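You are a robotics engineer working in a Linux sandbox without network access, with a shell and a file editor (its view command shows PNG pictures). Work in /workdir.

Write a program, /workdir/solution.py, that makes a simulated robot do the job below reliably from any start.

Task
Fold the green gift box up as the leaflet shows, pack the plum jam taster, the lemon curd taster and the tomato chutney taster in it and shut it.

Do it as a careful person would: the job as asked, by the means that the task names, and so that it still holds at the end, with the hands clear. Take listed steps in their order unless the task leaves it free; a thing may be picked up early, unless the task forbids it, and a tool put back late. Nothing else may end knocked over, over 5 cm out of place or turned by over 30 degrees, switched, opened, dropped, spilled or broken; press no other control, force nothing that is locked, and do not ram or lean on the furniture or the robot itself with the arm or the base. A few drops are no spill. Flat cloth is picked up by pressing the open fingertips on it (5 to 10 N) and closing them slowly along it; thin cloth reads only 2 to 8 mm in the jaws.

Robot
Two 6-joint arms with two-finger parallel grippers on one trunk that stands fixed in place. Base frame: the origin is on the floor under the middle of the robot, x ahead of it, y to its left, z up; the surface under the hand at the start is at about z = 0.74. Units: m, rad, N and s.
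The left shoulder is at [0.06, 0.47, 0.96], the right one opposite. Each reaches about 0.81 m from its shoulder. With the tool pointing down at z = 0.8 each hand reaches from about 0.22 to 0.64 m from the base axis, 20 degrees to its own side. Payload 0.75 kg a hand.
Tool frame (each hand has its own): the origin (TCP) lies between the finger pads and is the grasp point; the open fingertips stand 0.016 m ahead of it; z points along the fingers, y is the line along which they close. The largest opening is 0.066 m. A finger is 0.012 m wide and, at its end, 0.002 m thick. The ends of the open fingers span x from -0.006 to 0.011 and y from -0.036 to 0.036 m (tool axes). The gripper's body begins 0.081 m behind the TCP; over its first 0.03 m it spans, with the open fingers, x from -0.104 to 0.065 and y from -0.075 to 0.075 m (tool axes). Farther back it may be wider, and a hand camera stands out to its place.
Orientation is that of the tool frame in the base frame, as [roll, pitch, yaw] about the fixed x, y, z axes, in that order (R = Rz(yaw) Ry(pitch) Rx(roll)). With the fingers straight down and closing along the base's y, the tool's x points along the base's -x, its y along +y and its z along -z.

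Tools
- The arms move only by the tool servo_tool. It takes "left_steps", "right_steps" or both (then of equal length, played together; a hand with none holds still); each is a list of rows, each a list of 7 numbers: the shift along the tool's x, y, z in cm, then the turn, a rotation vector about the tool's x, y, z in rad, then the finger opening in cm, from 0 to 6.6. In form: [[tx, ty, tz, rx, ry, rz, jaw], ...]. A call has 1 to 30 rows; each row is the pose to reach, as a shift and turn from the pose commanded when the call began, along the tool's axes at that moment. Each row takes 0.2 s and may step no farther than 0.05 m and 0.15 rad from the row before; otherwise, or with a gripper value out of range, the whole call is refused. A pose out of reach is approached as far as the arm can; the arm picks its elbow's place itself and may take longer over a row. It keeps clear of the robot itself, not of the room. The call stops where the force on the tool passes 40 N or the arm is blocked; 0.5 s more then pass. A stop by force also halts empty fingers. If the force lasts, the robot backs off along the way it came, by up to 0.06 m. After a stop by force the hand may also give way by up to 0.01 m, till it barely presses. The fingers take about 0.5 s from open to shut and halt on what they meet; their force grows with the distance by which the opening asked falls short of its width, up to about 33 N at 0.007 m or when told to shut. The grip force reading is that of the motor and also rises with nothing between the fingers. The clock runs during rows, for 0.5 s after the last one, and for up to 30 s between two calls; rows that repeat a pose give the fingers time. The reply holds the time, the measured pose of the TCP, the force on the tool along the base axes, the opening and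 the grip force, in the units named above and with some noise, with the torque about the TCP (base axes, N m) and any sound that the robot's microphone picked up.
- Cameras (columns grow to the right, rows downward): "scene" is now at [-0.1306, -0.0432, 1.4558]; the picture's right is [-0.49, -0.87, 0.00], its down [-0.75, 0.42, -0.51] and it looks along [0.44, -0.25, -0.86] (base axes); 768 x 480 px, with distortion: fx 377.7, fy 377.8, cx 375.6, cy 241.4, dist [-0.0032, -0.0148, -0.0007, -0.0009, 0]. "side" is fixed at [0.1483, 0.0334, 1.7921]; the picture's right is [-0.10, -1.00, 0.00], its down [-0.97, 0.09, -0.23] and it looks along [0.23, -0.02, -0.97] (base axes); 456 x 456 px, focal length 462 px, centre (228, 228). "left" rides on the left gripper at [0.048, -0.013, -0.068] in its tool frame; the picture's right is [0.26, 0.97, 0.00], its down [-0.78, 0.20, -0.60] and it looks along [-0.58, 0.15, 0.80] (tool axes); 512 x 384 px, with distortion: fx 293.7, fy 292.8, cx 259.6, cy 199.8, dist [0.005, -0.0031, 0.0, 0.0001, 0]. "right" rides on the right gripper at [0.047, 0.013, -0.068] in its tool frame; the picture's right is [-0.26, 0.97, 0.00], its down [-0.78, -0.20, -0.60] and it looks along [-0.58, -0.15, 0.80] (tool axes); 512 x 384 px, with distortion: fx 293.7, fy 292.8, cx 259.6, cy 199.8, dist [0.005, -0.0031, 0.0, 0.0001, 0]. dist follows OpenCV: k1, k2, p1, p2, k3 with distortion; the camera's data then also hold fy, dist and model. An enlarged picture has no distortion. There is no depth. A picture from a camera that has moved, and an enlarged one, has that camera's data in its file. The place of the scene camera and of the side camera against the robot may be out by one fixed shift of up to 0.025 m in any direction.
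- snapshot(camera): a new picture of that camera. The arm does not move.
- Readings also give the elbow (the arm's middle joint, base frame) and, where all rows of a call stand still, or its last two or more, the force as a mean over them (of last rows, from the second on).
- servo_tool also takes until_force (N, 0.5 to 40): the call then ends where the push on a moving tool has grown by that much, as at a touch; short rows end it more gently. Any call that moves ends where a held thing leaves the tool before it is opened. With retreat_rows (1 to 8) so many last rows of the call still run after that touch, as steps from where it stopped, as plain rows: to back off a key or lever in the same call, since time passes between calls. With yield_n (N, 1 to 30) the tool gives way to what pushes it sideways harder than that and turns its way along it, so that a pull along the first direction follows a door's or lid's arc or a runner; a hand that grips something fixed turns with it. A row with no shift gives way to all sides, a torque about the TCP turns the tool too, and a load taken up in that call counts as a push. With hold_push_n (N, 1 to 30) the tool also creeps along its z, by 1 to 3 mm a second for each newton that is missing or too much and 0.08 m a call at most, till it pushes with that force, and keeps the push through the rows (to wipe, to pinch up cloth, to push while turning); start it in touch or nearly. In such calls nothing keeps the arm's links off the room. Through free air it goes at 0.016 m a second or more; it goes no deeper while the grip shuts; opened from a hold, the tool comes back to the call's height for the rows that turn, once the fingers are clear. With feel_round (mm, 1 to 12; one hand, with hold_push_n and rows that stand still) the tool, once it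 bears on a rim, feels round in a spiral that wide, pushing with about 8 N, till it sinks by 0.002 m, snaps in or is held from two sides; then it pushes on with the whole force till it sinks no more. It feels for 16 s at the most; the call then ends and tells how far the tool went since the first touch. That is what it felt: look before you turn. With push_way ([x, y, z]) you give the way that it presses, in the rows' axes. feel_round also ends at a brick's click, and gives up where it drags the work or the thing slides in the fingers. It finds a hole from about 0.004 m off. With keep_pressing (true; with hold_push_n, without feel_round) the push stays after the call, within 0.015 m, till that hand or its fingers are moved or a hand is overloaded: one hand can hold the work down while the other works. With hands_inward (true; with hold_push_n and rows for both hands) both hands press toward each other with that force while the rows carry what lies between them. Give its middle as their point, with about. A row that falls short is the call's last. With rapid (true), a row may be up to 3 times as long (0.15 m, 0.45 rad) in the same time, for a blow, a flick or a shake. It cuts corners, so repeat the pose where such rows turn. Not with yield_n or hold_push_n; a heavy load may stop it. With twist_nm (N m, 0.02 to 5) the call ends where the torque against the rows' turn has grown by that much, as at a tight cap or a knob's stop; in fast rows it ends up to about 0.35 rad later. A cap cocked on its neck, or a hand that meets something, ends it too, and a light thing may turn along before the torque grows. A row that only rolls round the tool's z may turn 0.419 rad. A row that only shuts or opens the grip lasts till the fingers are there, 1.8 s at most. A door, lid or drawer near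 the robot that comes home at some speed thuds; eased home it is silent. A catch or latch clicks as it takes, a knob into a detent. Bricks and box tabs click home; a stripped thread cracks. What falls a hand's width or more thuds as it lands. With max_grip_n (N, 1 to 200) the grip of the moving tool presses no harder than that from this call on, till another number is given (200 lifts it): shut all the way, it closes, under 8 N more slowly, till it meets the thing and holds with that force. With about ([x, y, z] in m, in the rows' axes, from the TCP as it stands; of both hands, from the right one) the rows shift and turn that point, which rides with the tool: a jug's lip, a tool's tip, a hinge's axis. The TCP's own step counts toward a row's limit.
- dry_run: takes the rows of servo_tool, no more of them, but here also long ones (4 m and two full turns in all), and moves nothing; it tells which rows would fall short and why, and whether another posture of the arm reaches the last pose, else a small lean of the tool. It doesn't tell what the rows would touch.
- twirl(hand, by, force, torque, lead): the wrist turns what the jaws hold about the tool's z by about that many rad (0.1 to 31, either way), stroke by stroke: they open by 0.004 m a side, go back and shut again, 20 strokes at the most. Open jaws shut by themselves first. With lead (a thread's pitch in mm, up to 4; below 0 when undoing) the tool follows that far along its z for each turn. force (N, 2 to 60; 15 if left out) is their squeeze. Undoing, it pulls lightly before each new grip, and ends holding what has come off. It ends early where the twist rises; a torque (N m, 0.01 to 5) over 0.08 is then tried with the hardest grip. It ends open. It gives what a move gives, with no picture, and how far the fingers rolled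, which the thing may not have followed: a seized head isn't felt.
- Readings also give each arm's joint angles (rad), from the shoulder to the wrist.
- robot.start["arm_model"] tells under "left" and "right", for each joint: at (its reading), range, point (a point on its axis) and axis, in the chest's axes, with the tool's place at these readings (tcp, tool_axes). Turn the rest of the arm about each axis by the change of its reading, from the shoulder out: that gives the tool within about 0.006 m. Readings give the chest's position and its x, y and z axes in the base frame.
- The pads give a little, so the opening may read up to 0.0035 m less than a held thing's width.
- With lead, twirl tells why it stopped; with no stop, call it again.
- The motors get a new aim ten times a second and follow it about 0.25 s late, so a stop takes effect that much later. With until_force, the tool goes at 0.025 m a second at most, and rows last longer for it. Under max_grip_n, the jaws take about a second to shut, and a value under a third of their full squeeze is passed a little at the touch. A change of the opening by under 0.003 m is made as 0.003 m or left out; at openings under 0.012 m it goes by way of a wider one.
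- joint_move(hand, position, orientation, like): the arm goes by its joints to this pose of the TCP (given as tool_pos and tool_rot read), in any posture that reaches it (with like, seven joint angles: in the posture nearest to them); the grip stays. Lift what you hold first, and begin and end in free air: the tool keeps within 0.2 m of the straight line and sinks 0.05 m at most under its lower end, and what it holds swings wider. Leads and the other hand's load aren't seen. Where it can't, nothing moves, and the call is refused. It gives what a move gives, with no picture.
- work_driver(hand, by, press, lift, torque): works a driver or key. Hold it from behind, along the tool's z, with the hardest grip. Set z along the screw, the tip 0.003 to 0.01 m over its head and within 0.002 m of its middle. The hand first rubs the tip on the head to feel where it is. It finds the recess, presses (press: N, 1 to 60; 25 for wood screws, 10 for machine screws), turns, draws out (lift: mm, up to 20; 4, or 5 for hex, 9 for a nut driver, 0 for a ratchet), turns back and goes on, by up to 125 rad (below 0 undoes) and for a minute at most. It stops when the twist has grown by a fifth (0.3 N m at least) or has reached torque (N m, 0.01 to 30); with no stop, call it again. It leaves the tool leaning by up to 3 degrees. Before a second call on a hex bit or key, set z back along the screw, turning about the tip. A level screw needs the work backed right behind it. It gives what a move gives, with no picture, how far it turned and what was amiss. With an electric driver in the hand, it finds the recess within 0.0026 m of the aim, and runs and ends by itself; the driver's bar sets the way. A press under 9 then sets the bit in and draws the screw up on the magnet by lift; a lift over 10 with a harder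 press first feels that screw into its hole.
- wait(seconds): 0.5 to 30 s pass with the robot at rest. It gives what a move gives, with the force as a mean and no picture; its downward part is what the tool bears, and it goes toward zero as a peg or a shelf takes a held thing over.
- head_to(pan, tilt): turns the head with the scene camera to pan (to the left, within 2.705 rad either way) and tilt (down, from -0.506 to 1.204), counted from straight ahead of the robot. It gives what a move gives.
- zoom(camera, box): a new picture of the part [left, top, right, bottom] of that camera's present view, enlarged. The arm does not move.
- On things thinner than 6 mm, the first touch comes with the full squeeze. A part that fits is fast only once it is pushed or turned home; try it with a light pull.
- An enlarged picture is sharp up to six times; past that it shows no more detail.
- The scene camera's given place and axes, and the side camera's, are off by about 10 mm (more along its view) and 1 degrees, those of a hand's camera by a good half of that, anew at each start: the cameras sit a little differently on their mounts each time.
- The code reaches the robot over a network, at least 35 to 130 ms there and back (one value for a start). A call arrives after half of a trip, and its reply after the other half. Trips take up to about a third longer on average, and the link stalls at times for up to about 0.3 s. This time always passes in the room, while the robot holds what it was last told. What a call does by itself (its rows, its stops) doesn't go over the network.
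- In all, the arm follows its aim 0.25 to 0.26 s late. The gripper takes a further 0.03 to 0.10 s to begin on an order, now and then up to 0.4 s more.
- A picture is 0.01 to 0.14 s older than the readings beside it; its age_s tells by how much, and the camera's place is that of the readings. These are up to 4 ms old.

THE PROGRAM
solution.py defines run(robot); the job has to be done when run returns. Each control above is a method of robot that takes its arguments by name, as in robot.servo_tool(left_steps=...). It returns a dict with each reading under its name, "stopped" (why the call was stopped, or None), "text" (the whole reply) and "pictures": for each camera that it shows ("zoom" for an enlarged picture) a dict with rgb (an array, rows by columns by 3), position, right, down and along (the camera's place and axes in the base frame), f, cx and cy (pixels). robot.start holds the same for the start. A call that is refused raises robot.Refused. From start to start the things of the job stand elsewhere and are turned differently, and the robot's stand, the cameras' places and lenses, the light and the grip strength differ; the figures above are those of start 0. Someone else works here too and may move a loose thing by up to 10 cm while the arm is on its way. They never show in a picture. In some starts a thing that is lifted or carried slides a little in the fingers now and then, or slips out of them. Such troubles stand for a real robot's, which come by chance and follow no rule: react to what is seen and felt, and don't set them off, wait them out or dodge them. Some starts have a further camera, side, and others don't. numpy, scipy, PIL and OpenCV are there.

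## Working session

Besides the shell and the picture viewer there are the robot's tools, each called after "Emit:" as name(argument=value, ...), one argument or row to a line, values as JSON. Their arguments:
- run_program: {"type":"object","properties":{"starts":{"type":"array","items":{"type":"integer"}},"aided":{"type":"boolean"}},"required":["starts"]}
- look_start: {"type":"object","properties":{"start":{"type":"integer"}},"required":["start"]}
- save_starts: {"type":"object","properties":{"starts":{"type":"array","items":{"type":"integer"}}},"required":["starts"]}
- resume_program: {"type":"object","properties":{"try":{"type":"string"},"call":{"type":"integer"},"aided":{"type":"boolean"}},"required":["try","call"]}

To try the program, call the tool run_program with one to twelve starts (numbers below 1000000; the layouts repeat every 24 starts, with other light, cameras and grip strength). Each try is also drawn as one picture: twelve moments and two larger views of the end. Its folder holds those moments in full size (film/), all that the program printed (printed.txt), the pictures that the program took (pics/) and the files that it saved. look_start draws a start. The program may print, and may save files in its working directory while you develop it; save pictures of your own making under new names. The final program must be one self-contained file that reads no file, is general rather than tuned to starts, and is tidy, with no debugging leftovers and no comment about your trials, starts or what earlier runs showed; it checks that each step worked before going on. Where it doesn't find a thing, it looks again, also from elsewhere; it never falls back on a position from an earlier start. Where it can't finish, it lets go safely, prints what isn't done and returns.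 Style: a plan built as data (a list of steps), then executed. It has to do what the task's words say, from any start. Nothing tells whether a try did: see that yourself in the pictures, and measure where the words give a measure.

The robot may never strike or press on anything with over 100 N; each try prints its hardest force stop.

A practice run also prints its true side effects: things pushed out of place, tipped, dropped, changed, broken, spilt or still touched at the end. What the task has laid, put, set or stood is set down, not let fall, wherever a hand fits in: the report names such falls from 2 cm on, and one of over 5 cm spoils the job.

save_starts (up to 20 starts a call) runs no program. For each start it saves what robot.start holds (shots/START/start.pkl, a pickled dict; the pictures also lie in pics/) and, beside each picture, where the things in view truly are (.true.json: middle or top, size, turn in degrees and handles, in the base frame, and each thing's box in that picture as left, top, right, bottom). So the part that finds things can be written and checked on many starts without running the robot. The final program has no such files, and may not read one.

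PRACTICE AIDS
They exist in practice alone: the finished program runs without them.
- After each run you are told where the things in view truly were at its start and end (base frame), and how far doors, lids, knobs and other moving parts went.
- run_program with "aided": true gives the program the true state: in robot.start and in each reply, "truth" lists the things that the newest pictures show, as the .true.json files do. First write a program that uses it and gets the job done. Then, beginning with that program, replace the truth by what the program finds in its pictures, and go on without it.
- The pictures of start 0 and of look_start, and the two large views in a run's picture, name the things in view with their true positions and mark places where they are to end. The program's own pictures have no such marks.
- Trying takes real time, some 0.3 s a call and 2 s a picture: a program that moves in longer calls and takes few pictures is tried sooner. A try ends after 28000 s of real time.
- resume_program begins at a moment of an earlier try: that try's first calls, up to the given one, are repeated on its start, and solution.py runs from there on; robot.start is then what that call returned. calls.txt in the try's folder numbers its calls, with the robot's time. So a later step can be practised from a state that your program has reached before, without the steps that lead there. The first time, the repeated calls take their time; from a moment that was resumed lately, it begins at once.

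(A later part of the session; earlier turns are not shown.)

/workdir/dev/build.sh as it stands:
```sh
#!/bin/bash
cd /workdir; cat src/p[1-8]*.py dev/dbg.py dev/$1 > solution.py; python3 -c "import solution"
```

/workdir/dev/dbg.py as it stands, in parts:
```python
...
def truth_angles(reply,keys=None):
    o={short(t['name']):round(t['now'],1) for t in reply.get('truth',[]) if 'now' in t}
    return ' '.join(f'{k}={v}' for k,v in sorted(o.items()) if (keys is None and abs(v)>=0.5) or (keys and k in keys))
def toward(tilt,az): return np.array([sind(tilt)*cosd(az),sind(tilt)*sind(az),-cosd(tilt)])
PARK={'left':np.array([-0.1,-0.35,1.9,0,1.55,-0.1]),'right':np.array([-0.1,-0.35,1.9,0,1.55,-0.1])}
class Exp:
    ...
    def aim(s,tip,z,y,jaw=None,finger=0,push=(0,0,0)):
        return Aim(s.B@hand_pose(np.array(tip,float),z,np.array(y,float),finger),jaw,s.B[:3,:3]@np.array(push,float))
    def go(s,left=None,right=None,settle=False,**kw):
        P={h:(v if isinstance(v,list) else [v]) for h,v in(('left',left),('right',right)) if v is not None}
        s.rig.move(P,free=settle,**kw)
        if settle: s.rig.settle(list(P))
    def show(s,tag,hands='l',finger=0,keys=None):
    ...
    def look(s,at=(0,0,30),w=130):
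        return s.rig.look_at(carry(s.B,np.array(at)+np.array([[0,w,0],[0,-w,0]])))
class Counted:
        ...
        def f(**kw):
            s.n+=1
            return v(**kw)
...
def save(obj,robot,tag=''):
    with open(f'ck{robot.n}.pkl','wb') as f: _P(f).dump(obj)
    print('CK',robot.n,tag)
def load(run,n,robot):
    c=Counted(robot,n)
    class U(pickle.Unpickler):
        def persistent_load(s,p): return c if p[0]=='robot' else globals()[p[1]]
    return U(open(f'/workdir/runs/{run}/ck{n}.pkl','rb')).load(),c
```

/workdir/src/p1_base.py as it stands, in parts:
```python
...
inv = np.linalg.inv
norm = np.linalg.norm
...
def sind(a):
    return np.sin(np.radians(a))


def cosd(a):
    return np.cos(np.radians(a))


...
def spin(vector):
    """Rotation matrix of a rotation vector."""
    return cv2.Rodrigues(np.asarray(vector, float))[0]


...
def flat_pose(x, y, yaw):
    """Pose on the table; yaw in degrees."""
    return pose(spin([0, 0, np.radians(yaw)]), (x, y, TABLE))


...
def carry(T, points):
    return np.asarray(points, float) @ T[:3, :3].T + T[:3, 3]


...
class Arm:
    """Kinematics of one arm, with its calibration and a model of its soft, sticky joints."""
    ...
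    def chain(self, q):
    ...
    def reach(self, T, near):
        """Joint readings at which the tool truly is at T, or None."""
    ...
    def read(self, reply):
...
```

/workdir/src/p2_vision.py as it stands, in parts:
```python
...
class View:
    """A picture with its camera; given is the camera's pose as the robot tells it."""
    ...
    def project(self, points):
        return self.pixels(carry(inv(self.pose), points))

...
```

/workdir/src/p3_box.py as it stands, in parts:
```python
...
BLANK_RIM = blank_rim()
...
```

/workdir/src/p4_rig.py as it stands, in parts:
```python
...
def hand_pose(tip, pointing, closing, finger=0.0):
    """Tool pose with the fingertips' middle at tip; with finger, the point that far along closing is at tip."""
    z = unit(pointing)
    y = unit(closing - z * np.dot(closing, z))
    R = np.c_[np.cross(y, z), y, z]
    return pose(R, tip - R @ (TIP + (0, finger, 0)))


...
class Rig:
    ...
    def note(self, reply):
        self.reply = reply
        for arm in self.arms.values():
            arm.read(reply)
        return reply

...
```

View /workdir/runs/013_start0/film.png

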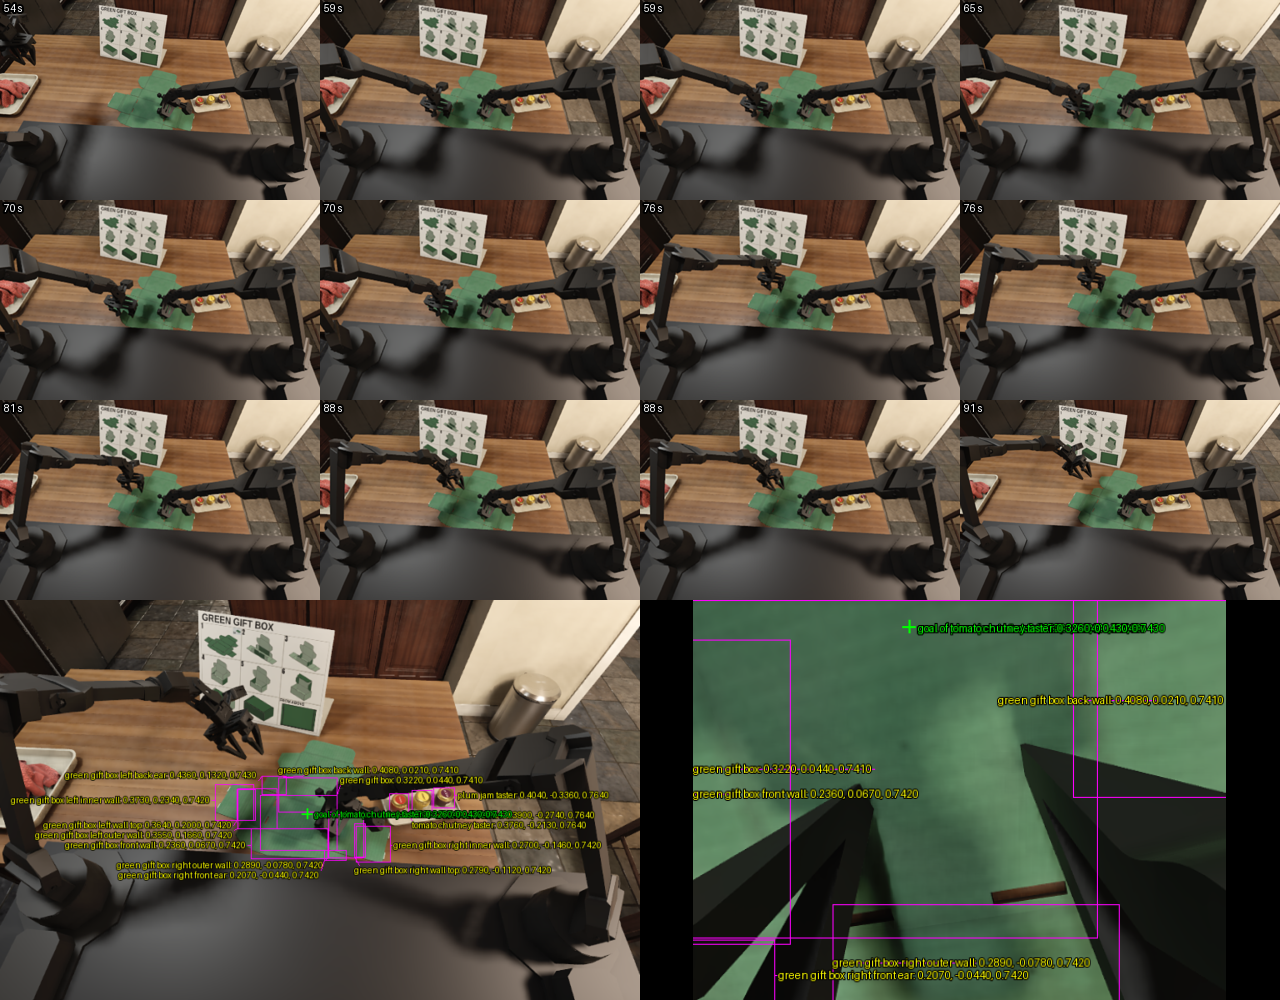

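```bash
cd /workdir && python3 - <<'E'
import pickle,cv2,numpy as np
rows=[]
for k in(15,9):
    s=pickle.load(open(f'shots/{k}/start.pkl','rb'))
    out=np.zeros((480,768+456,3),np.uint8); out[:,:768]=s['pictures']['scene']['rgb']; out[:456,768:]=s['pictures']['side']['rgb']
    rows.append((255*(out/255.)**0.6).astype(np.uint8))
    print(s['chest position'],s['pictures']['scene']['position'],s['arm_model']['left']['point'][:2])
cv2.imwrite('pics/a.png',np.vstack(rows)[...,::-1])
E
```

```text
[-0.0001, -0.0, 0.9599] [-0.1293 -0.0187  1.4494] [[0.06, 0.47, -0.0481], [0.06, 0.47, 0.0]]
[-0.0002, 0.0001, 0.9599] [-0.1126  0.0093  1.4625] [[0.06, 0.47, -0.048], [0.06, 0.47, 0.0]]
```

View /workdir/pics/a.png

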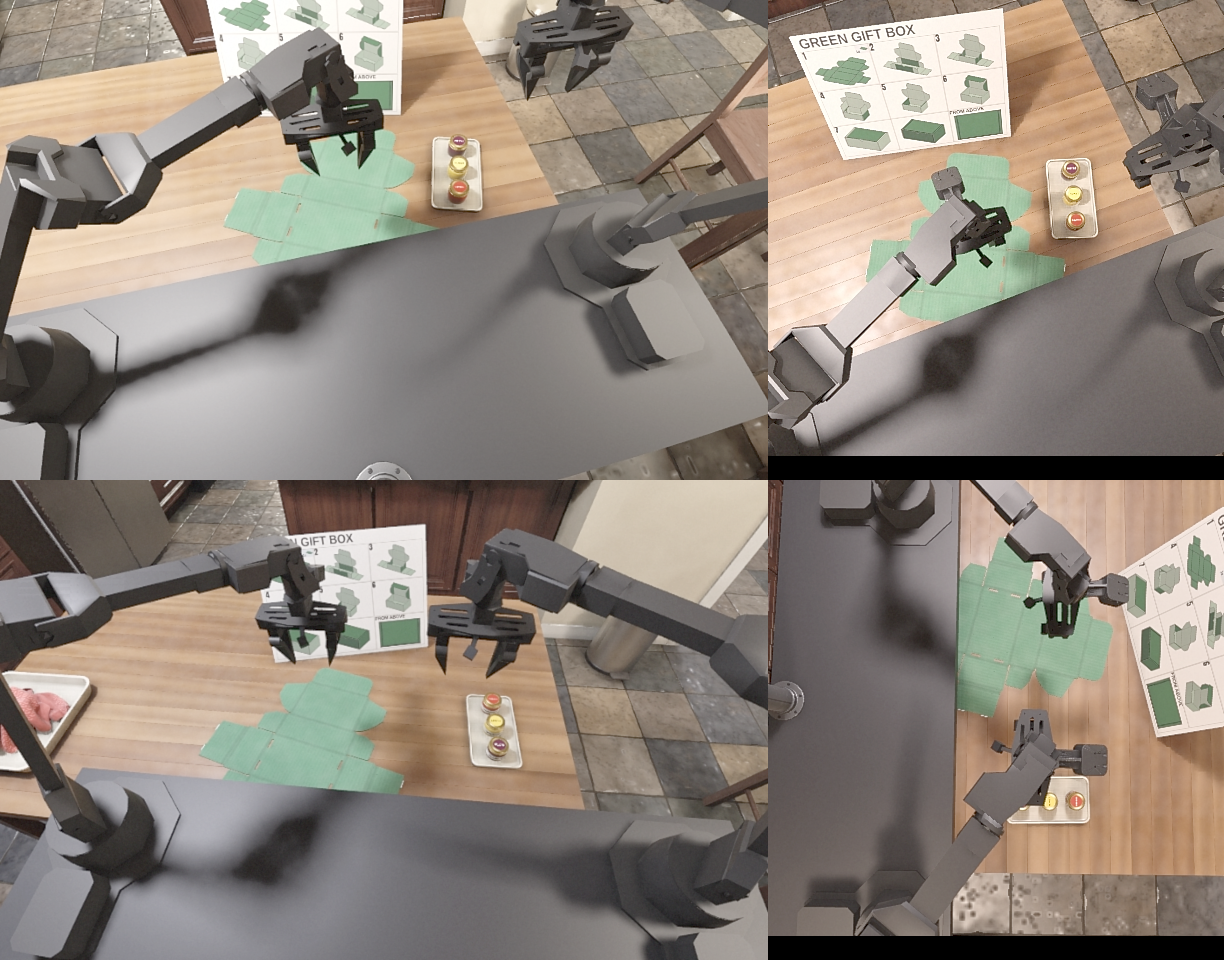

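```bash
cd /workdir && cat > dev/e8.py <<'E'
def run(robot):
    d,robot=load('010_start0',32,robot)
    u,t0,down,F=-85,8,8,6
    def L(r,al,tilt=t0,f=0,fz=0,h=0):
        tip=(u,90+r*cosd(al)-(h-1.5)*sind(al),1.5+r*sind(al)+(h-1.5)*cosd(al))
        return d.aim(tip,toward(tilt,-90),(0,1,0),66,33,push=(0,-f*cosd(al),-f*sind(al)-fz))
    sh=lambda t: d.show(t,'l',33)
    ang=lambda: truth_angles(d.rig.reply)
    d.go(left=[L(57,0,t0,h=80),L(57,0,t0,h=10)],settle=True)
    d.go(left=L(57,0,t0,0,down),pace=3)
    d.go(left=[L(51,0,t0,F+down,down),L(51,0,t0,F,down)],pace=3)
    d.go(left=[L(51,al,t0,F) for al in(6,12,20,30,40)]+[L(45,50,t0,2),L(42,60)],pace=5,ease=0.005); sh('up')
    for top in(75,90,105,120,135,150,165,180):
        d.go(left=[L(42,a) for a in range(60,top+1,15)],pace=12); a=ang()
        if top in(135,): d.look((u,90,25),70)
        d.go(left=[L(42,a) for a in range(top,59,-15)]+[L(55,30)],pace=20); b=ang()
        d.rig.note(robot.wait(seconds=3))
        print(top,a,'->',b,'->',ang())
    d.go(left=[L(42,a) for a in range(60,121,15)],pace=12); a=ang()
    d.rig.note(robot.wait(seconds=20))
    d.go(left=[L(42,a) for a in range(120,59,-15)]+[L(55,30)],pace=20); print(a,ang()); sh('')
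    d.rig.note(robot.wait(seconds=30)); print(ang())
E
dev/build.sh e8.py
```

```text
(no output)
```

Emit:
resume_program(
  try="010_start0",
  call=32,
  aided=true,
)

```text
start 0: the program ran to its end; ended at 183 s after 34 calls; force stops 0; side effects: gift is still touched; picture: runs/014_start0/film.png
truly, at the start (base frame, m): green gift box middle [0.322, 0.047, 0.741], turned -105.0 degrees; plum jam taster middle [0.404, -0.336, 0.764], turned 13.0 degrees; green gift box inside top [0.326, 0.046, 0.743], turned -105.0 degrees; lemon curd taster middle [0.39, -0.274, 0.764], turned 13.0 degrees; tomato chutney taster middle [0.376, -0.213, 0.764], turned 13.0 degrees; green gift box back wall middle [0.408, 0.024, 0.741], turned to -0.0 degrees (shut 90.0, open 0.0); green gift box right back ear middle [0.377, -0.087, 0.741], turned to 0.0 degrees (shut 90.0, open 0.0); green gift box right outer wall middle [0.29, -0.075, 0.741], turned to -0.0 degrees (shut 90.0, open 0.0); taster tray middle [0.39, -0.274, 0.746], turned 13.0 degrees; green gift box right wall top middle [0.281, -0.11, 0.741], turned to 0.0 degrees (shut 90.0, open 0.0); green gift box front wall middle [0.236, 0.069, 0.741], turned to 0.0 degrees (shut 90.0, open 0.0); green gift box lid middle [0.493, 0.002, 0.741], turned to -0.0 degrees (shut 90.0, open 0.0); green gift box right front ear middle [0.208, -0.042, 0.741], turned to -0.0 degrees (shut 90.0, open 0.0); green gift box right lid wing middle [0.466, -0.1, 0.741], turned to 0.0 degrees (shut 90.0, open 0.0); green gift box right inner wall middle [0.272, -0.144, 0.741], turned to 0.0 degrees (shut 90.0, open 0.0); green gift box left back ear middle [0.436, 0.136, 0.741], turned to 0.0 degrees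 (shut 90.0, open 0.0)
truly, at the end (base frame, m): green gift box middle [0.322, 0.045, 0.741], turned -104.0 degrees; plum jam taster middle [0.404, -0.336, 0.764], turned 13.0 degrees; green gift box inside top [0.326, 0.044, 0.743], turned -104.0 degrees; lemon curd taster middle [0.39, -0.274, 0.764], turned 13.0 degrees; tomato chutney taster middle [0.376, -0.213, 0.764], turned 13.0 degrees; green gift box left front ear middle [0.264, 0.177, 0.749], turned to 16.7 degrees (shut 90.0, open 0.0); green gift box right outer wall middle [0.291, -0.077, 0.741], turned to 0.0 degrees (shut 90.0, open 0.0); green gift box left outer wall middle [0.352, 0.167, 0.742], turned to 0.1 degrees (shut 90.0, open 0.0); green gift box back wall middle [0.408, 0.024, 0.741], turned to 0.0 degrees (shut 90.0, open 0.0); green gift box right back ear middle [0.379, -0.088, 0.742], turned to 0.0 degrees (shut 90.0, open 0.0); green gift box left wall top middle [0.361, 0.202, 0.742], turned to 0.0 degrees (shut 90.0, open 0.0); green gift box right wall top middle [0.283, -0.112, 0.741], turned to -0.0 degrees (shut 90.0, open 0.0); green gift box front wall middle [0.236, 0.066, 0.741], turned to 0.0 degrees (shut 90.0, open 0.0); green gift box right front ear middle [0.209, -0.045, 0.742], turned to 0.0 degrees (shut 90.0, open 0.0); green gift box left inner wall middle [0.369, 0.236, 0.742], turned to -0.0 degrees (shut 90.0, open 0.0); green gift box right inner wall middle [0.274, -0.146, 0.741], turned to 0.0 degrees (shut 90.0, open 0.0)
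truly, parts that move: green gift box back wall turns from 90 (shut) to 0 (open) degrees: -0 at the start, -0 to -0 on the way, 0 at the end; green gift box right back ear turns from 90 (shut) to 0 (open) degrees: 0 at the start, 0 to 0 on the way, 0 at the end; green gift box right outer wall turns from 90 (shut) to 0 (open) degrees: -0 at the start, -0 to -0 on the way, 0 at the end; green gift box right wall top turns from 90 (shut) to 0 (open) degrees: 0 at the start, 0 to 0 on the way, -0 at the end; green gift box front wall turns from 90 (shut) to 0 (open) degrees: 0 at the start, 0 to 0.1 on the way, 0 at the end; green gift box lid turns from 90 (shut) to 0 (open) degrees: -0 at the start, -0 to -0 on the way, 0 at the end; green gift box right front ear turns from 90 (shut) to 0 (open) degrees: -0 at the start, -0 to -0 on the way, 0 at the end; green gift box right lid wing turns from 90 (shut) to 0 (open) degrees: 0 at the start, 0 to 0 on the way, 0 at the end
up l goal[-85 112  37] at[-89.8 129.4  30.9] F[-10  14   7] | box [ 1 -3  1] 1 0 lfe=35.3
75 lfe=40.6 -> lfe=16.7 -> lfe=16.7
90 lfe=16.7 -> lfe=16.7 -> lfe=16.7
105 lfe=16.7 -> lfe=16.7 -> lfe=16.7
120 lfe=16.7 -> lfe=16.7 -> lfe=16.7
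135 lfe=16.7 -> lfe=16.7 -> lfe=16.7
150 lfe=16.7 -> lfe=16.7 -> lfe=16.7
165 lfe=16.7 -> lfe=16.7 -> lfe=16.7
180 lfe=16.7 -> lfe=16.7 -> lfe=16.7
lfe=16.7 lfe=16.7
 l goal[-85 138  28] at[-83.  137.5  30.1] F[ 2 -1 -2] | box [ 2 -3  1] 1 0 lfe=16.7
lfe=16.7
```

```bash
cd /workdir && cat > dev/e8.py <<'E'
def run(robot):
    d,robot=load('010_start0',32,robot)
    u,t0,down,F=-85,8,8,6
    def L(r,al,tilt=t0,f=0,fz=0,h=0,dz=0):
        tip=(u,90+r*cosd(al)-(h-1.5)*sind(al),1.5+r*sind(al)+(h-1.5)*cosd(al)+dz)
        return d.aim(tip,toward(tilt,-90),(0,1,0),66,33,push=(0,-f*cosd(al),-f*sind(al)-fz))
    sh=lambda t: d.show(t,'l',33)
    ang=lambda: truth_angles(d.rig.reply)
    d.go(left=[L(57,0,t0,h=80),L(57,0,t0,h=10)],settle=True)
    d.go(left=L(57,0,t0,0,down),pace=3)
    d.go(left=[L(51,0,t0,F+down,down),L(51,0,t0,F,down)],pace=3)
    d.go(left=[L(51,al,t0,F) for al in(6,12,20,30,40,50,60)],pace=5,ease=0.005); sh('up')
    d.go(left=[L(51,55),L(60,40),L(62,20),L(62,0,h=6)],pace=10); sh('off')
    P=lambda a: L(51,a,dz=-12) if a<70 else L(40,a)
    for top in(75,90,105,120,135,150,165,180):
        d.go(left=[P(a) for a in range(30,top+1,15)],pace=12); a=ang()
        if top in(135,): d.look((u,90,25),70)
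        d.go(left=[P(a) for a in range(top,29,-15)]+[L(62,0,h=6)],pace=20); b=ang()
        d.rig.note(robot.wait(seconds=3))
        print(top,a,'->',b,'->',ang())
    d.go(left=[P(a) for a in range(30,121,15)],pace=12); a=ang()
    d.rig.note(robot.wait(seconds=20))
    d.go(left=[P(a) for a in range(120,29,-15)],pace=20); print(a,ang()); sh('')
    d.rig.note(robot.wait(seconds=30)); print(ang())
E
dev/build.sh e8.py
```

```text
(no output)
```

Emit:
resume_program(
  try="010_start0",
  call=32,
  aided=true,
)

```text
start 0: the program crashed; ended at 64 s after 6 calls; force stops 1, the hardest at 40 N; side effects: gift is still touched; picture: runs/015_start0/film.png
truly, at the start (base frame, m): green gift box middle [0.322, 0.047, 0.741], turned -105.0 degrees; plum jam taster middle [0.404, -0.336, 0.764], turned 13.0 degrees; green gift box inside top [0.326, 0.046, 0.743], turned -105.0 degrees; lemon curd taster middle [0.39, -0.274, 0.764], turned 13.0 degrees; tomato chutney taster middle [0.376, -0.213, 0.764], turned 13.0 degrees; green gift box back wall middle [0.408, 0.024, 0.741], turned to -0.0 degrees (shut 90.0, open 0.0); green gift box right back ear middle [0.377, -0.087, 0.741], turned to 0.0 degrees (shut 90.0, open 0.0); green gift box right outer wall middle [0.29, -0.075, 0.741], turned to -0.0 degrees (shut 90.0, open 0.0); taster tray middle [0.39, -0.274, 0.746], turned 13.0 degrees; green gift box right wall top middle [0.281, -0.11, 0.741], turned to 0.0 degrees (shut 90.0, open 0.0); green gift box front wall middle [0.236, 0.069, 0.741], turned to 0.0 degrees (shut 90.0, open 0.0); green gift box lid middle [0.493, 0.002, 0.741], turned to -0.0 degrees (shut 90.0, open 0.0); green gift box right front ear middle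 [0.208, -0.042, 0.741], turned to -0.0 degrees (shut 90.0, open 0.0); green gift box right lid wing middle [0.466, -0.1, 0.741], turned to 0.0 degrees (shut 90.0, open 0.0); green gift box right inner wall middle [0.272, -0.144, 0.741], turned to 0.0 degrees (shut 90.0, open 0.0); green gift box left back ear middle [0.436, 0.136, 0.741], turned to 0.0 degrees (shut 90.0, open 0.0)
truly, at the end (base frame, m): green gift box middle [0.322, 0.046, 0.741], turned -104.0 degrees; plum jam taster middle [0.404, -0.336, 0.764], turned 13.0 degrees; green gift box inside top [0.326, 0.045, 0.743], turned -104.0 degrees; lemon curd taster middle [0.39, -0.274, 0.764], turned 13.0 degrees; tomato chutney taster middle [0.376, -0.213, 0.764], turned 13.0 degrees; green gift box left front ear middle [0.265, 0.179, 0.742], turned to 0.0 degrees (shut 90.0, open 0.0); green gift box right outer wall middle [0.291, -0.077, 0.742], turned to 0.0 degrees (shut 90.0, open 0.0); green gift box left outer wall middle [0.352, 0.168, 0.742], turned to 0.0 degrees (shut 90.0, open 0.0); green gift box back wall middle [0.408, 0.024, 0.741], turned to -0.0 degrees (shut 90.0, open 0.0); green gift box right back ear middle [0.379, -0.087, 0.742], turned to 0.0 degrees (shut 90.0, open 0.0); green gift box left wall top middle [0.361, 0.203, 0.742], turned to 0.0 degrees (shut 90.0, open 0.0); green gift box right wall top middle [0.282, -0.111, 0.742], turned to -0.0 degrees (shut 90.0, open 0.0); green gift box front wall middle [0.236, 0.067, 0.742], turned to 0.0 degrees (shut 90.0, open 0.0); green gift box right front ear middle [0.209, -0.045, 0.742], turned to 0.0 degrees (shut 90.0, open 0.0); green gift box left inner wall middle [0.37, 0.237, 0.742], turned to 0.0 degrees (shut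 90.0, open 0.0); green gift box right inner wall middle [0.274, -0.146, 0.742], turned to -0.0 degrees (shut 90.0, open 0.0)
truly, parts that move: green gift box back wall turns from 90 (shut) to 0 (open) degrees: -0 at the start, -0 to -0 on the way, -0 at the end; green gift box right back ear turns from 90 (shut) to 0 (open) degrees: 0 at the start, 0 to 0 on the way, 0 at the end; green gift box right outer wall turns from 90 (shut) to 0 (open) degrees: -0 at the start, -0 to -0 on the way, 0 at the end; green gift box right wall top turns from 90 (shut) to 0 (open) degrees: 0 at the start, 0 to 0 on the way, -0 at the end; green gift box front wall turns from 90 (shut) to 0 (open) degrees: 0 at the start, 0 to 0 on the way, 0 at the end; green gift box lid turns from 90 (shut) to 0 (open) degrees: -0 at the start, -0 to -0 on the way, 0 at the end; green gift box right front ear turns from 90 (shut) to 0 (open) degrees: -0 at the start, -0 to -0 on the way, 0 at the end; green gift box right lid wing turns from 90 (shut) to 0 (open) degrees: 0 at the start, 0 to 0 on the way, 0 at the end
Traceback (most recent call last):
  File "solution.py", line 674, in run
    d.go(left=[L(51,0,t0,F+down,down),L(51,0,t0,F,down)],pace=3)
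    ~~~~^^^^^^^^^^^^^^^^^^^^^^^^^^^^^^^^^^^^^^^^^^^^^^^^^^^^^^^^
  File "solution.py", line 628, in go
    s.rig.move(P,free=settle,**kw)
    ~~~~~~~~~~^^^^^^^^^^^^^^^^^^^^
  File "solution.py", line 560, in move
    raise Failed(f"a move was stopped: {self.reply['stopped']}")
<run_path>.Failed: a move was stopped: stopped in row 5 (left hand): the force on the tool passed its limit at 40 N (the readings are from after the stop); the commanded pose is now the measured one
```

```bash
cd /workdir && python3 - <<'E'
s=open('dev/e8.py').read()
s=s.replace("""    d.go(left=L(57,0,t0,0,down),pace=3)
    d.go(left=[L(51,0,t0,F+down,down),L(51,0,t0,F,down)],pace=3)
""","""    d.go(left=L(57,0,t0,0,0),pace=3); sh('land')
    d.go(left=[L(51,0,t0,0,0,0.5),L(51,0,t0,4,0,0.5)],pace=2,ease=0.004); sh('slide')
    d.go(left=[L(51,0,t0,4,6),L(51,0,t0,F,6)],pace=3); sh('seat')
""")
open('dev/e8.py','w').write(s)
E
dev/build.sh e8.py
```

```text
(no output)
```

Emit:
resume_program(
  try="010_start0",
  call=32,
  aided=true,
)

```text
start 0: the program ran to its end; ended at 197 s after 38 calls; force stops 0; side effects: gift is still touched; picture: runs/016_start0/film.png
truly, at the start (base frame, m): green gift box middle [0.322, 0.047, 0.741], turned -105.0 degrees; plum jam taster middle [0.404, -0.336, 0.764], turned 13.0 degrees; green gift box inside top [0.326, 0.046, 0.743], turned -105.0 degrees; lemon curd taster middle [0.39, -0.274, 0.764], turned 13.0 degrees; tomato chutney taster middle [0.376, -0.213, 0.764], turned 13.0 degrees; green gift box back wall middle [0.408, 0.024, 0.741], turned to -0.0 degrees (shut 90.0, open 0.0); green gift box right back ear middle [0.377, -0.087, 0.741], turned to 0.0 degrees (shut 90.0, open 0.0); green gift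 box right outer wall middle [0.29, -0.075, 0.741], turned to -0.0 degrees (shut 90.0, open 0.0); taster tray middle [0.39, -0.274, 0.746], turned 13.0 degrees; green gift box right wall top middle [0.281, -0.11, 0.741], turned to 0.0 degrees (shut 90.0, open 0.0); green gift box front wall middle [0.236, 0.069, 0.741], turned to 0.0 degrees (shut 90.0, open 0.0); green gift box lid middle [0.493, 0.002, 0.741], turned to -0.0 degrees (shut 90.0, open 0.0); green gift box right front ear middle [0.208, -0.042, 0.741], turned to -0.0 degrees (shut 90.0, open 0.0); green gift box right lid wing middle [0.466, -0.1, 0.741], turned to 0.0 degrees (shut 90.0, open 0.0); green gift box right inner wall middle [0.272, -0.144, 0.741], turned to 0.0 degrees (shut 90.0, open 0.0); green gift box left back ear middle [0.436, 0.136, 0.741], turned to 0.0 degrees (shut 90.0, open 0.0)
truly, at the end (base frame, m): green gift box middle [0.321, 0.045, 0.741], turned -104.0 degrees; plum jam taster middle [0.404, -0.336, 0.764], turned 13.0 degrees; green gift box inside top [0.325, 0.044, 0.743], turned -104.0 degrees; lemon curd taster middle [0.39, -0.274, 0.764], turned 13.0 degrees; tomato chutney taster middle [0.376, -0.213, 0.764], turned 13.0 degrees; green gift box left front ear middle [0.257, 0.153, 0.767], turned to 90.8 degrees (shut 90.0, open 0.0); green gift box right outer wall middle [0.291, -0.077, 0.742], turned to 0.0 degrees (shut 90.0, open 0.0); green gift box left outer wall middle [0.35, 0.168, 0.741], turned to -0.0 degrees (shut 90.0, open 0.0); green gift box back wall middle [0.408, 0.024, 0.741], turned to 0.0 degrees (shut 90.0, open 0.0); green gift box right back ear middle [0.379, -0.087, 0.742], turned to 0.0 degrees (shut 90.0, open 0.0); green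 gift box left wall top middle [0.359, 0.203, 0.741], turned to 0.0 degrees (shut 90.0, open 0.0); green gift box right wall top middle [0.283, -0.112, 0.742], turned to -0.0 degrees (shut 90.0, open 0.0); green gift box front wall middle [0.235, 0.066, 0.741], turned to 0.0 degrees (shut 90.0, open 0.0); green gift box right front ear middle [0.209, -0.046, 0.742], turned to 0.0 degrees (shut 90.0, open 0.0); green gift box left inner wall middle [0.367, 0.237, 0.742], turned to -0.0 degrees (shut 90.0, open 0.0); green gift box right inner wall middle [0.275, -0.146, 0.742], turned to -0.0 degrees (shut 90.0, open 0.0)
truly, parts that move: green gift box back wall turns from 90 (shut) to 0 (open) degrees: -0 at the start, -0 to -0 on the way, 0 at the end; green gift box right back ear turns from 90 (shut) to 0 (open) degrees: 0 at the start, 0 to 0 on the way, 0 at the end; green gift box right outer wall turns from 90 (shut) to 0 (open) degrees: -0 at the start, -0 to -0 on the way, 0 at the end; green gift box right wall top turns from 90 (shut) to 0 (open) degrees: 0 at the start, 0 to 0 on the way, -0 at the end; green gift box front wall turns from 90 (shut) to 0 (open) degrees: 0 at the start, 0 to 0 on the way, 0 at the end; green gift box lid turns from 90 (shut) to 0 (open) degrees: -0 at the start, -0 to -0 on the way, 0 at the end; green gift box right front ear turns from 90 (shut) to 0 (open) degrees: -0 at the start, -0 to -0 on the way, 0 at the end; green gift box right lid wing turns from 90 (shut) to 0 (open) degrees: 0 at the start, 0 to 0 on the way, 0 at the end
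land l goal[-85 147   0] at[-85.8 146.1   0.7] F[-1  2 10] | box [ 2 -1  1] 0 0 
slide l goal[-85 141   1] at[-86.  139.8   0.7] F[-3 11 11] | box [ 2 -2  1] 1 0 
seat l goal[-85 141   0] at[-86.  139.6   0.7] F[-2 14 13] | box [ 2 -2  1] 1 0 
up l goal[-85 117  45] at[-88.3 116.9  42.7] F[-1  5  2] | box [ 1 -3  1] 1 0 lfe=53.4
off l goal[-85 152   6] at[-84.5 152.3   4.6] F[0 0 2] | box [ 1 -3  1] 1 0 lfe=23.1
75 lfe=67.7 -> lfe=31.9 -> lfe=31.9
90 lfe=79.8 -> lfe=38.4 -> lfe=38.4
105 lfe=96.4 -> lfe=47.2 -> lfe=47.2
120 lfe=113.9 -> lfe=56.8 -> lfe=56.8
135 lfe=130.1 -> lfe=66.0 -> lfe=66.0
150 lfe=146.4 -> lfe=74.4 -> lfe=74.4
165 lfe=163.4 -> lfe=80.8 -> lfe=78.2
180 lfe=172.0 -> lfe=82.2 -> lfe=78.1
lfe=115.1 lfe=90.8
 l goal[-85 135  14] at[-83.4 135.3  14. ] F[0 0 2] | box [ 1 -3  1] 1 0 lfe=90.8
lfe=90.8
```

```bash
cd /workdir && cat >> dev/dbg.py <<'E'
def arc(d,H,e,tilt=8,jaw=66,roll=1):
    """H hinge point (u,v), e outward unit (u,v): returns aim maker for the outer finger"""
    e=np.array([*e,0.]); up=np.array([0,0,1.]); H=np.array([*H,1.5])
    def L(r,al,f=0,fz=0,h=0,dz=0,tilt=tilt,side=0,jaw=jaw,fin=1):
        dd=e*cosd(al)+up*sind(al); n=up*cosd(al)-e*sind(al)
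        z=-e*sind(tilt)-up*cosd(tilt)
        if side: z=spin(e*np.radians(side))@z
        return d.aim(H+r*dd+(h-1.5)*n+dz*up,z,roll*e,jaw,fin*roll*jaw/2,push=-f*dd-fz*up)
    return L
def hook(d,hand,L,R,top=60,F=6,sh=None):
    go=lambda p,**k: d.go(**{hand:p},**k)
    sh=sh or (lambda t:None)
    go([L(R+6,0,h=80),L(R+6,0,h=10)],settle=True)
    go(L(R+6,0),pace=3); sh('land')
    go([L(R,0,h=0.5),L(R,0,4,h=0.5)],pace=2,ease=0.004)
    go([L(R,0,4,6),L(R,0,F,6)],pace=3); sh('seat')
    go([L(R,al,F) for al in(6,12,20,30,40,50,60) if al<=top],pace=5,ease=0.005); sh('up')
E
cat > dev/e9.py <<'E'
def run(robot):
    d,robot=load('010_start0',32,robot)
    ang=lambda: truth_angles(d.rig.reply)
    sh=lambda t: d.show(t,'l',33)
    L=arc(d,(-85,90),(0,1))
    hook(d,'left',L,51,sh=sh)
    d.go(left=[L(51,55),L(60,40),L(62,20),L(62,0,h=6)],pace=10)
    P=lambda a: L(51,a,dz=-12) if a<70 else L(40,a)
    d.go(left=[P(a) for a in range(30,181,15)]+[L(40,180,fz=8)],pace=15); print(ang())
    d.go(left=[P(a) for a in range(180,44,-15)],pace=20); print(ang())
    Q=lambda a: L(40,a,h=3,fin=-1)
    for low in(75,60,45,30,15):
        d.go(left=[Q(a) for a in range(105,low-1,-15)],pace=15); a=ang()
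        d.go(left=[Q(a) for a in range(low,121,15)],pace=20); print(low,a,ang())
    d.go(left=L(40,90,dz=80)); print(ang()); save(d,robot)
    L=arc(d,(0,165.1),(0,1))
    hook(d,'left',L,61,sh=sh)
    d.go(left=[L(61,55),L(70,40),L(72,20),L(72,0,h=6)],pace=10); print(ang())
    d.look((0,165,20),90)
    d.go(left=L(72,0,h=90))
    L=arc(d,(56.5,106),(1,0),roll=-1)
    hook(d,'left',L,61.5,top=50,sh=lambda t: d.show(t,'l',-33))
    d.look((120,60,20),160)
    d.go(left=[L(61.5,45),L(67,40),L(67,40,dz=60)],pace=10); print(ang())
E
dev/build.sh e9.py
```

```text
(no output)
```

Emit:
resume_program(
  try="010_start0",
  call=32,
  aided=true,
)

```text
start 0: the program ran to its end; ended at 129 s after 43 calls; force stops 0; side effects: gift is still touched; picture: runs/017_start0/film.png
truly, at the start (base frame, m): green gift box middle [0.322, 0.047, 0.741], turned -105.0 degrees; plum jam taster middle [0.404, -0.336, 0.764], turned 13.0 degrees; green gift box inside top [0.326, 0.046, 0.743], turned -105.0 degrees; lemon curd taster middle [0.39, -0.274, 0.764], turned 13.0 degrees; tomato chutney taster middle [0.376, -0.213, 0.764], turned 13.0 degrees; green gift box back wall middle [0.408, 0.024, 0.741], turned to -0.0 degrees (shut 90.0, open 0.0); green gift box right back ear middle [0.377, -0.087, 0.741], turned to 0.0 degrees (shut 90.0, open 0.0); green gift box right outer wall middle [0.29, -0.075, 0.741], turned to -0.0 degrees (shut 90.0, open 0.0); taster tray middle [0.39, -0.274, 0.746], turned 13.0 degrees; green gift box right wall top middle [0.281, -0.11, 0.741], turned to 0.0 degrees (shut 90.0, open 0.0); green gift box front wall middle [0.236, 0.069, 0.741], turned to 0.0 degrees (shut 90.0, open 0.0); green gift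 box lid middle [0.493, 0.002, 0.741], turned to -0.0 degrees (shut 90.0, open 0.0); green gift box right front ear middle [0.208, -0.042, 0.741], turned to -0.0 degrees (shut 90.0, open 0.0); green gift box right lid wing middle [0.466, -0.1, 0.741], turned to 0.0 degrees (shut 90.0, open 0.0); green gift box right inner wall middle [0.272, -0.144, 0.741], turned to 0.0 degrees (shut 90.0, open 0.0); green gift box left back ear middle [0.436, 0.136, 0.741], turned to 0.0 degrees (shut 90.0, open 0.0)
truly, at the end (base frame, m): green gift box middle [0.317, 0.045, 0.741], turned -102.0 degrees; plum jam taster middle [0.404, -0.336, 0.764], turned 13.0 degrees; green gift box inside top [0.321, 0.045, 0.743], turned -102.0 degrees; lemon curd taster middle [0.39, -0.275, 0.764], turned 13.0 degrees; tomato chutney taster middle [0.377, -0.213, 0.764], turned 13.0 degrees; green gift box right outer wall middle [0.291, -0.078, 0.742], turned to 0.0 degrees (shut 90.0, open 0.0); green gift box back wall middle [0.404, 0.027, 0.741], turned to -0.0 degrees (shut 90.0, open 0.0); green gift box right back ear middle [0.379, -0.085, 0.742], turned to 0.0 degrees (shut 90.0, open 0.0); green gift box right wall top middle [0.283, -0.113, 0.742], turned to 0.0 degrees (shut 90.0, open 0.0); green gift box front wall middle [0.23, 0.064, 0.742], turned to 0.0 degrees (shut 90.0, open 0.0); green gift box right front ear middle [0.207, -0.049, 0.742], turned to 0.0 degrees (shut 90.0, open 0.0); green gift box left back ear middle [0.427, 0.139, 0.742], turned to 1.0 degrees (shut 90.0, open 0.0); green gift box right inner wall middle [0.276, -0.147, 0.742], turned to 0.0 degrees (shut 90.0, open 0.0); green gift box left outer wall middle [0.344, 0.169, 0.742], turned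 to 0.1 degrees (shut 90.0, open 0.0); green gift box left lid wing middle [0.512, 0.112, 0.742], turned to 0.0 degrees (shut 90.0, open 0.0); green gift box left wall top middle [0.351, 0.204, 0.742], turned to -0.9 degrees (shut 90.0, open 0.0)
truly, parts that move: green gift box back wall turns from 90 (shut) to 0 (open) degrees: -0 at the start, -0 to -0 on the way, -0 at the end; green gift box right back ear turns from 90 (shut) to 0 (open) degrees: 0 at the start, 0 to 0 on the way, 0 at the end; green gift box right outer wall turns from 90 (shut) to 0 (open) degrees: -0 at the start, -0 to -0 on the way, 0 at the end; green gift box right wall top turns from 90 (shut) to 0 (open) degrees: 0 at the start, 0 to 0 on the way, 0 at the end; green gift box front wall turns from 90 (shut) to 0 (open) degrees: 0 at the start, 0 to 0 on the way, 0 at the end; green gift box lid turns from 90 (shut) to 0 (open) degrees: -0 at the start, -0 to -0 on the way, -0 at the end; green gift box right front ear turns from 90 (shut) to 0 (open) degrees: -0 at the start, -0 to -0 on the way, 0 at the end; green gift box right lid wing turns from 90 (shut) to 0 (open) degrees: 0 at the start, 0 to 0 on the way, 0 at the end
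land l goal[-85 147   0] at[-83.9 146.7   0.5] F[-1  1  5] | box [ 2 -1  1] 0 0 
seat l goal[-85 141   0] at[-85.2 139.7   0.5] F[-2 15 15] | box [ 2 -1  1] 1 0 
up l goal[-85 117  45] at[-87.9 115.2  44.2] F[0 4 0] | box [ 0 -3  1] 1 0 lfe=56.4
lfe=172.0
lfe=92.2
75 lfe=74.1 lfe=73.9
60 lfe=57.6 lfe=72.2
45 lfe=40.7 lfe=70.4
30 lfe=26.1 lfe=57.6
15 lfe=11.8 lfe=43.3
lfe=43.3
CK 54 
land l goal[  0 232   0] at[ -0.3 231.9   0.1] F[1 1 6] | box [ 0 -3  1] 1 0 lfe=43.3
seat l goal[  0 226   0] at[ -1.2 224.6   0.4] F[-3 13 11] | box [ 0 -4  1] 1 0 lfe=43.4
up l goal[  0 197  54] at[ -1.5 199.1  52.4] F[-2  6  4] | box [ 0 -4  1] 2 0 lfe=43.4 liw=41.0 lwt=12.8
lfe=43.4 liw=15.4 lwt=-1.0
land l goal[124 106   0] at[123.4 107.3   0.4] F[-1  0  4] | box [ 0 -4  1] 2 0 liw=15.4 lwt=-0.9
seat l goal[118 106   0] at[116.7 105.6   1.6] F[5 3 4] | box [ 0 -4  1] 2 0 liw=15.4 lwt=-0.9
up l goal[ 97 106  48] at[86.8 96.2 40.9] F[ 5 -3 -1] | box [-3 -5  1] 3 0 lbe=1.0 liw=15.4 lwt=-0.9
lbe=1.0 lwt=-0.9
```

```bash
cd /workdir && cat > dev/off.py <<'E'
import pickle,json,sys
exec(''.join(open(f'/workdir/src/{f}').read() for f in sorted(__import__('os').listdir('/workdir/src')) if f[0]=='p' and f[1] in '12345678'))
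exec(open('/workdir/dev/dbg.py').read())
S=lambda k: pickle.load(open(f'/workdir/shots/{k}/start.pkl','rb'))
def TR(k):
    o={}
    for c in('scene','side','left','right'):
        try:
            for t in json.load(open(f'/workdir/shots/{k}/pics/000_{c}.true.json'))['things']: o[t['name']]=t
        except FileNotFoundError: pass
    return o
E
python3 - <<'E'
exec(open('/workdir/dev/off.py').read())
s=S(0); a=Arm('right',s)
print(np.round(a.limits,2)); T,ax,p=a.chain(a.q); print(np.round(p),np.round(T[:3,3]), norm(p[4]-T[:3,3]), norm(p[1]-p[2]),norm(p[2]-p[4]))
print(np.round(carry(inv(T),p[3:])))
for z in(745,800,860,920):
  o=[]
  for tilt in(-15,0,10,20,30,40,50,60):
    q=PARK['right']*[0,1,1,1,1,0]; best=None
    for r in range(300,850,5):
        q2=a.reach(hand_pose(np.array([60+r,-470,z]),toward(tilt,0),np.array([0,1.,0])),q)
        if q2 is None: break
        q=q2;best=(r,np.round(q[[1,2,4]],2).tolist())
    o.append((tilt,best[0],best[1][1:]) if best else (tilt,None))
  print(z,o)
E
```

```text
[[-3.   3. ]
 [-1.8  1.2]
 [ 0.   3.1]
 [-3.   3. ]
 [-1.8  2.2]
 [-3.   3. ]]
[[  60. -470.  912.]
 [  60. -470.  960.]
 [ 123. -431. 1257.]
 [ 291. -326. 1229.]
 [ 375. -273. 1215.]
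 [ 373. -274. 1111.]] [ 372. -275. 1016.] 199.73830375698188 305.863122981506 300.00888320097476
[[  84.  -53. -212.]
 [  -0.   -0. -200.]
 [   0.   -0.  -95.]]
745 [(-15, 530, [0.67, 1.58]), (0, 590, [0.6, 1.37]), (10, 625, [0.64, 1.17]), (20, 310, [2.52, -0.01]), (30, 690, [0.72, 0.74]), (40, 715, [0.77, 0.5]), (50, 730, [0.87, 0.23]), (60, 735, [0.98, -0.06])]
800 [(-15, 540, [0.45, 1.78]), (0, 595, [0.45, 1.53]), (10, 630, [0.52, 1.32]), (20, 670, [0.45, 1.17]), (30, 700, [0.56, 0.91]), (40, 730, [0.6, 0.68]), (50, 750, [0.7, 0.41]), (60, 765, [0.76, 0.15])]
860 [(-15, 535, [0.37, 1.93]), (0, 590, [0.33, 1.69]), (10, 625, [0.44, 1.46]), (20, 665, [0.38, 1.3]), (30, 700, [0.44, 1.07]), (40, 395, [2.42, -0.0]), (50, 760, [0.51, 0.61]), (60, 700, [1.31, -0.02])]
920 [(-15, 520, [0.4, 2.01]), (0, 575, [0.34, 1.8]), (10, 610, [0.45, 1.56]), (20, 650, [0.42, 1.38]), (30, 690, [0.37, 1.21]), (40, 725, [0.41, 0.98]), (50, 305, [2.75, 0.01]), (60, 785, [0.36, 0.56])]
```

```bash
cd /workdir && cat > dev/t10.py <<'E'
exec(open('/workdir/dev/off.py').read())
def top(view,xr=(100,800),yr=(-450,750),s=0.3):
    xs=np.arange(xr[1],xr[0],-1/s); ys=np.arange(yr[1],yr[0],-1/s)
    P=np.stack(np.broadcast_arrays(xs[:,None],ys[None,:],740.),-1)
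    u=view.project(P).astype(np.float32)
    return cv2.remap(view.rgb,u[...,0],u[...,1],cv2.INTER_AREA), lambda X:np.int32(np.c_[(yr[1]-X[:,1])*s,(xr[1]-X[:,0])*s])
ims=[]
for k in range(24):
    s=S(k); t=TR(k)
    im,f=top(View(s['pictures']['side']))
    for B,c in((flat_pose(280,215,0),(255,0,0)),(flat_pose(360,215,0),(0,0,255))):
        for p in f(carry(B,BLANK_RIM[0]))[::2]: im[p[1],p[0]]=c
    cv2.putText(im,str(k),(2,14),0,0.5,(255,255,255)); ims.append(im)
    tr=t.get('taster tray')
    if tr:
        C=carry(flat_pose(tr['centre'][0]*1000,tr['centre'][1]*1000,tr['yaw']),[(a*55,b*100,0) for a in(1,-1) for b in(1,-1)])
        print(k,tr['centre'][:2],tr['yaw'],'corner',C[C[:,1].argmax(),:2].round())
print(sorted(t))
cv2.imwrite('pics/a.png',np.vstack([np.hstack(ims[i:i+4]) for i in range(0,24,4)])[...,::-1])
E
python3 dev/t10.py
```

```text
0 [0.39, -0.274] 13.0 corner [ 421. -164.]
2 [0.341, -0.323] 73.0 corner [ 261. -241.]
4 [0.42, -0.236] -140.0 corner [ 398. -124.]
7 [0.392, -0.228] 160.0 corner [ 375. -115.]
8 [0.357, -0.322] -131.0 corner [ 318. -215.]
9 [0.398, -0.225] -89.0 corner [ 497. -168.]
10 [0.287, -0.143] -23.0 corner [275. -29.]
11 [0.405, -0.233] 82.0 corner [ 314. -165.]
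12 [0.3, -0.177] 77.0 corner [ 215. -101.]
13 [0.318, -0.158] -61.0 corner [379. -61.]
14 [0.44, -0.187] -128.0 corner [395. -82.]
17 [0.476, -0.147] 13.0 corner [507. -37.]
18 [0.337, -0.302] -102.0 corner [ 251. -227.]
20 [0.347, -0.274] 71.0 corner [ 270. -189.]
21 [0.423, -0.145] 3.0 corner [473. -42.]
22 [0.393, -0.226] 102.0 corner [ 479. -151.]
['green gift box', 'green gift box back wall', 'green gift box front wall', 'green gift box inside', 'green gift box left back ear', 'green gift box left front ear', 'green gift box left inner wall', 'green gift box left outer wall', 'green gift box left wall top', 'green gift box right back ear', 'green gift box right front ear', 'green gift box right outer wall', 'green gift box right wall top', 'lemon curd taster', 'plum jam taster', 'tomato chutney taster']
```

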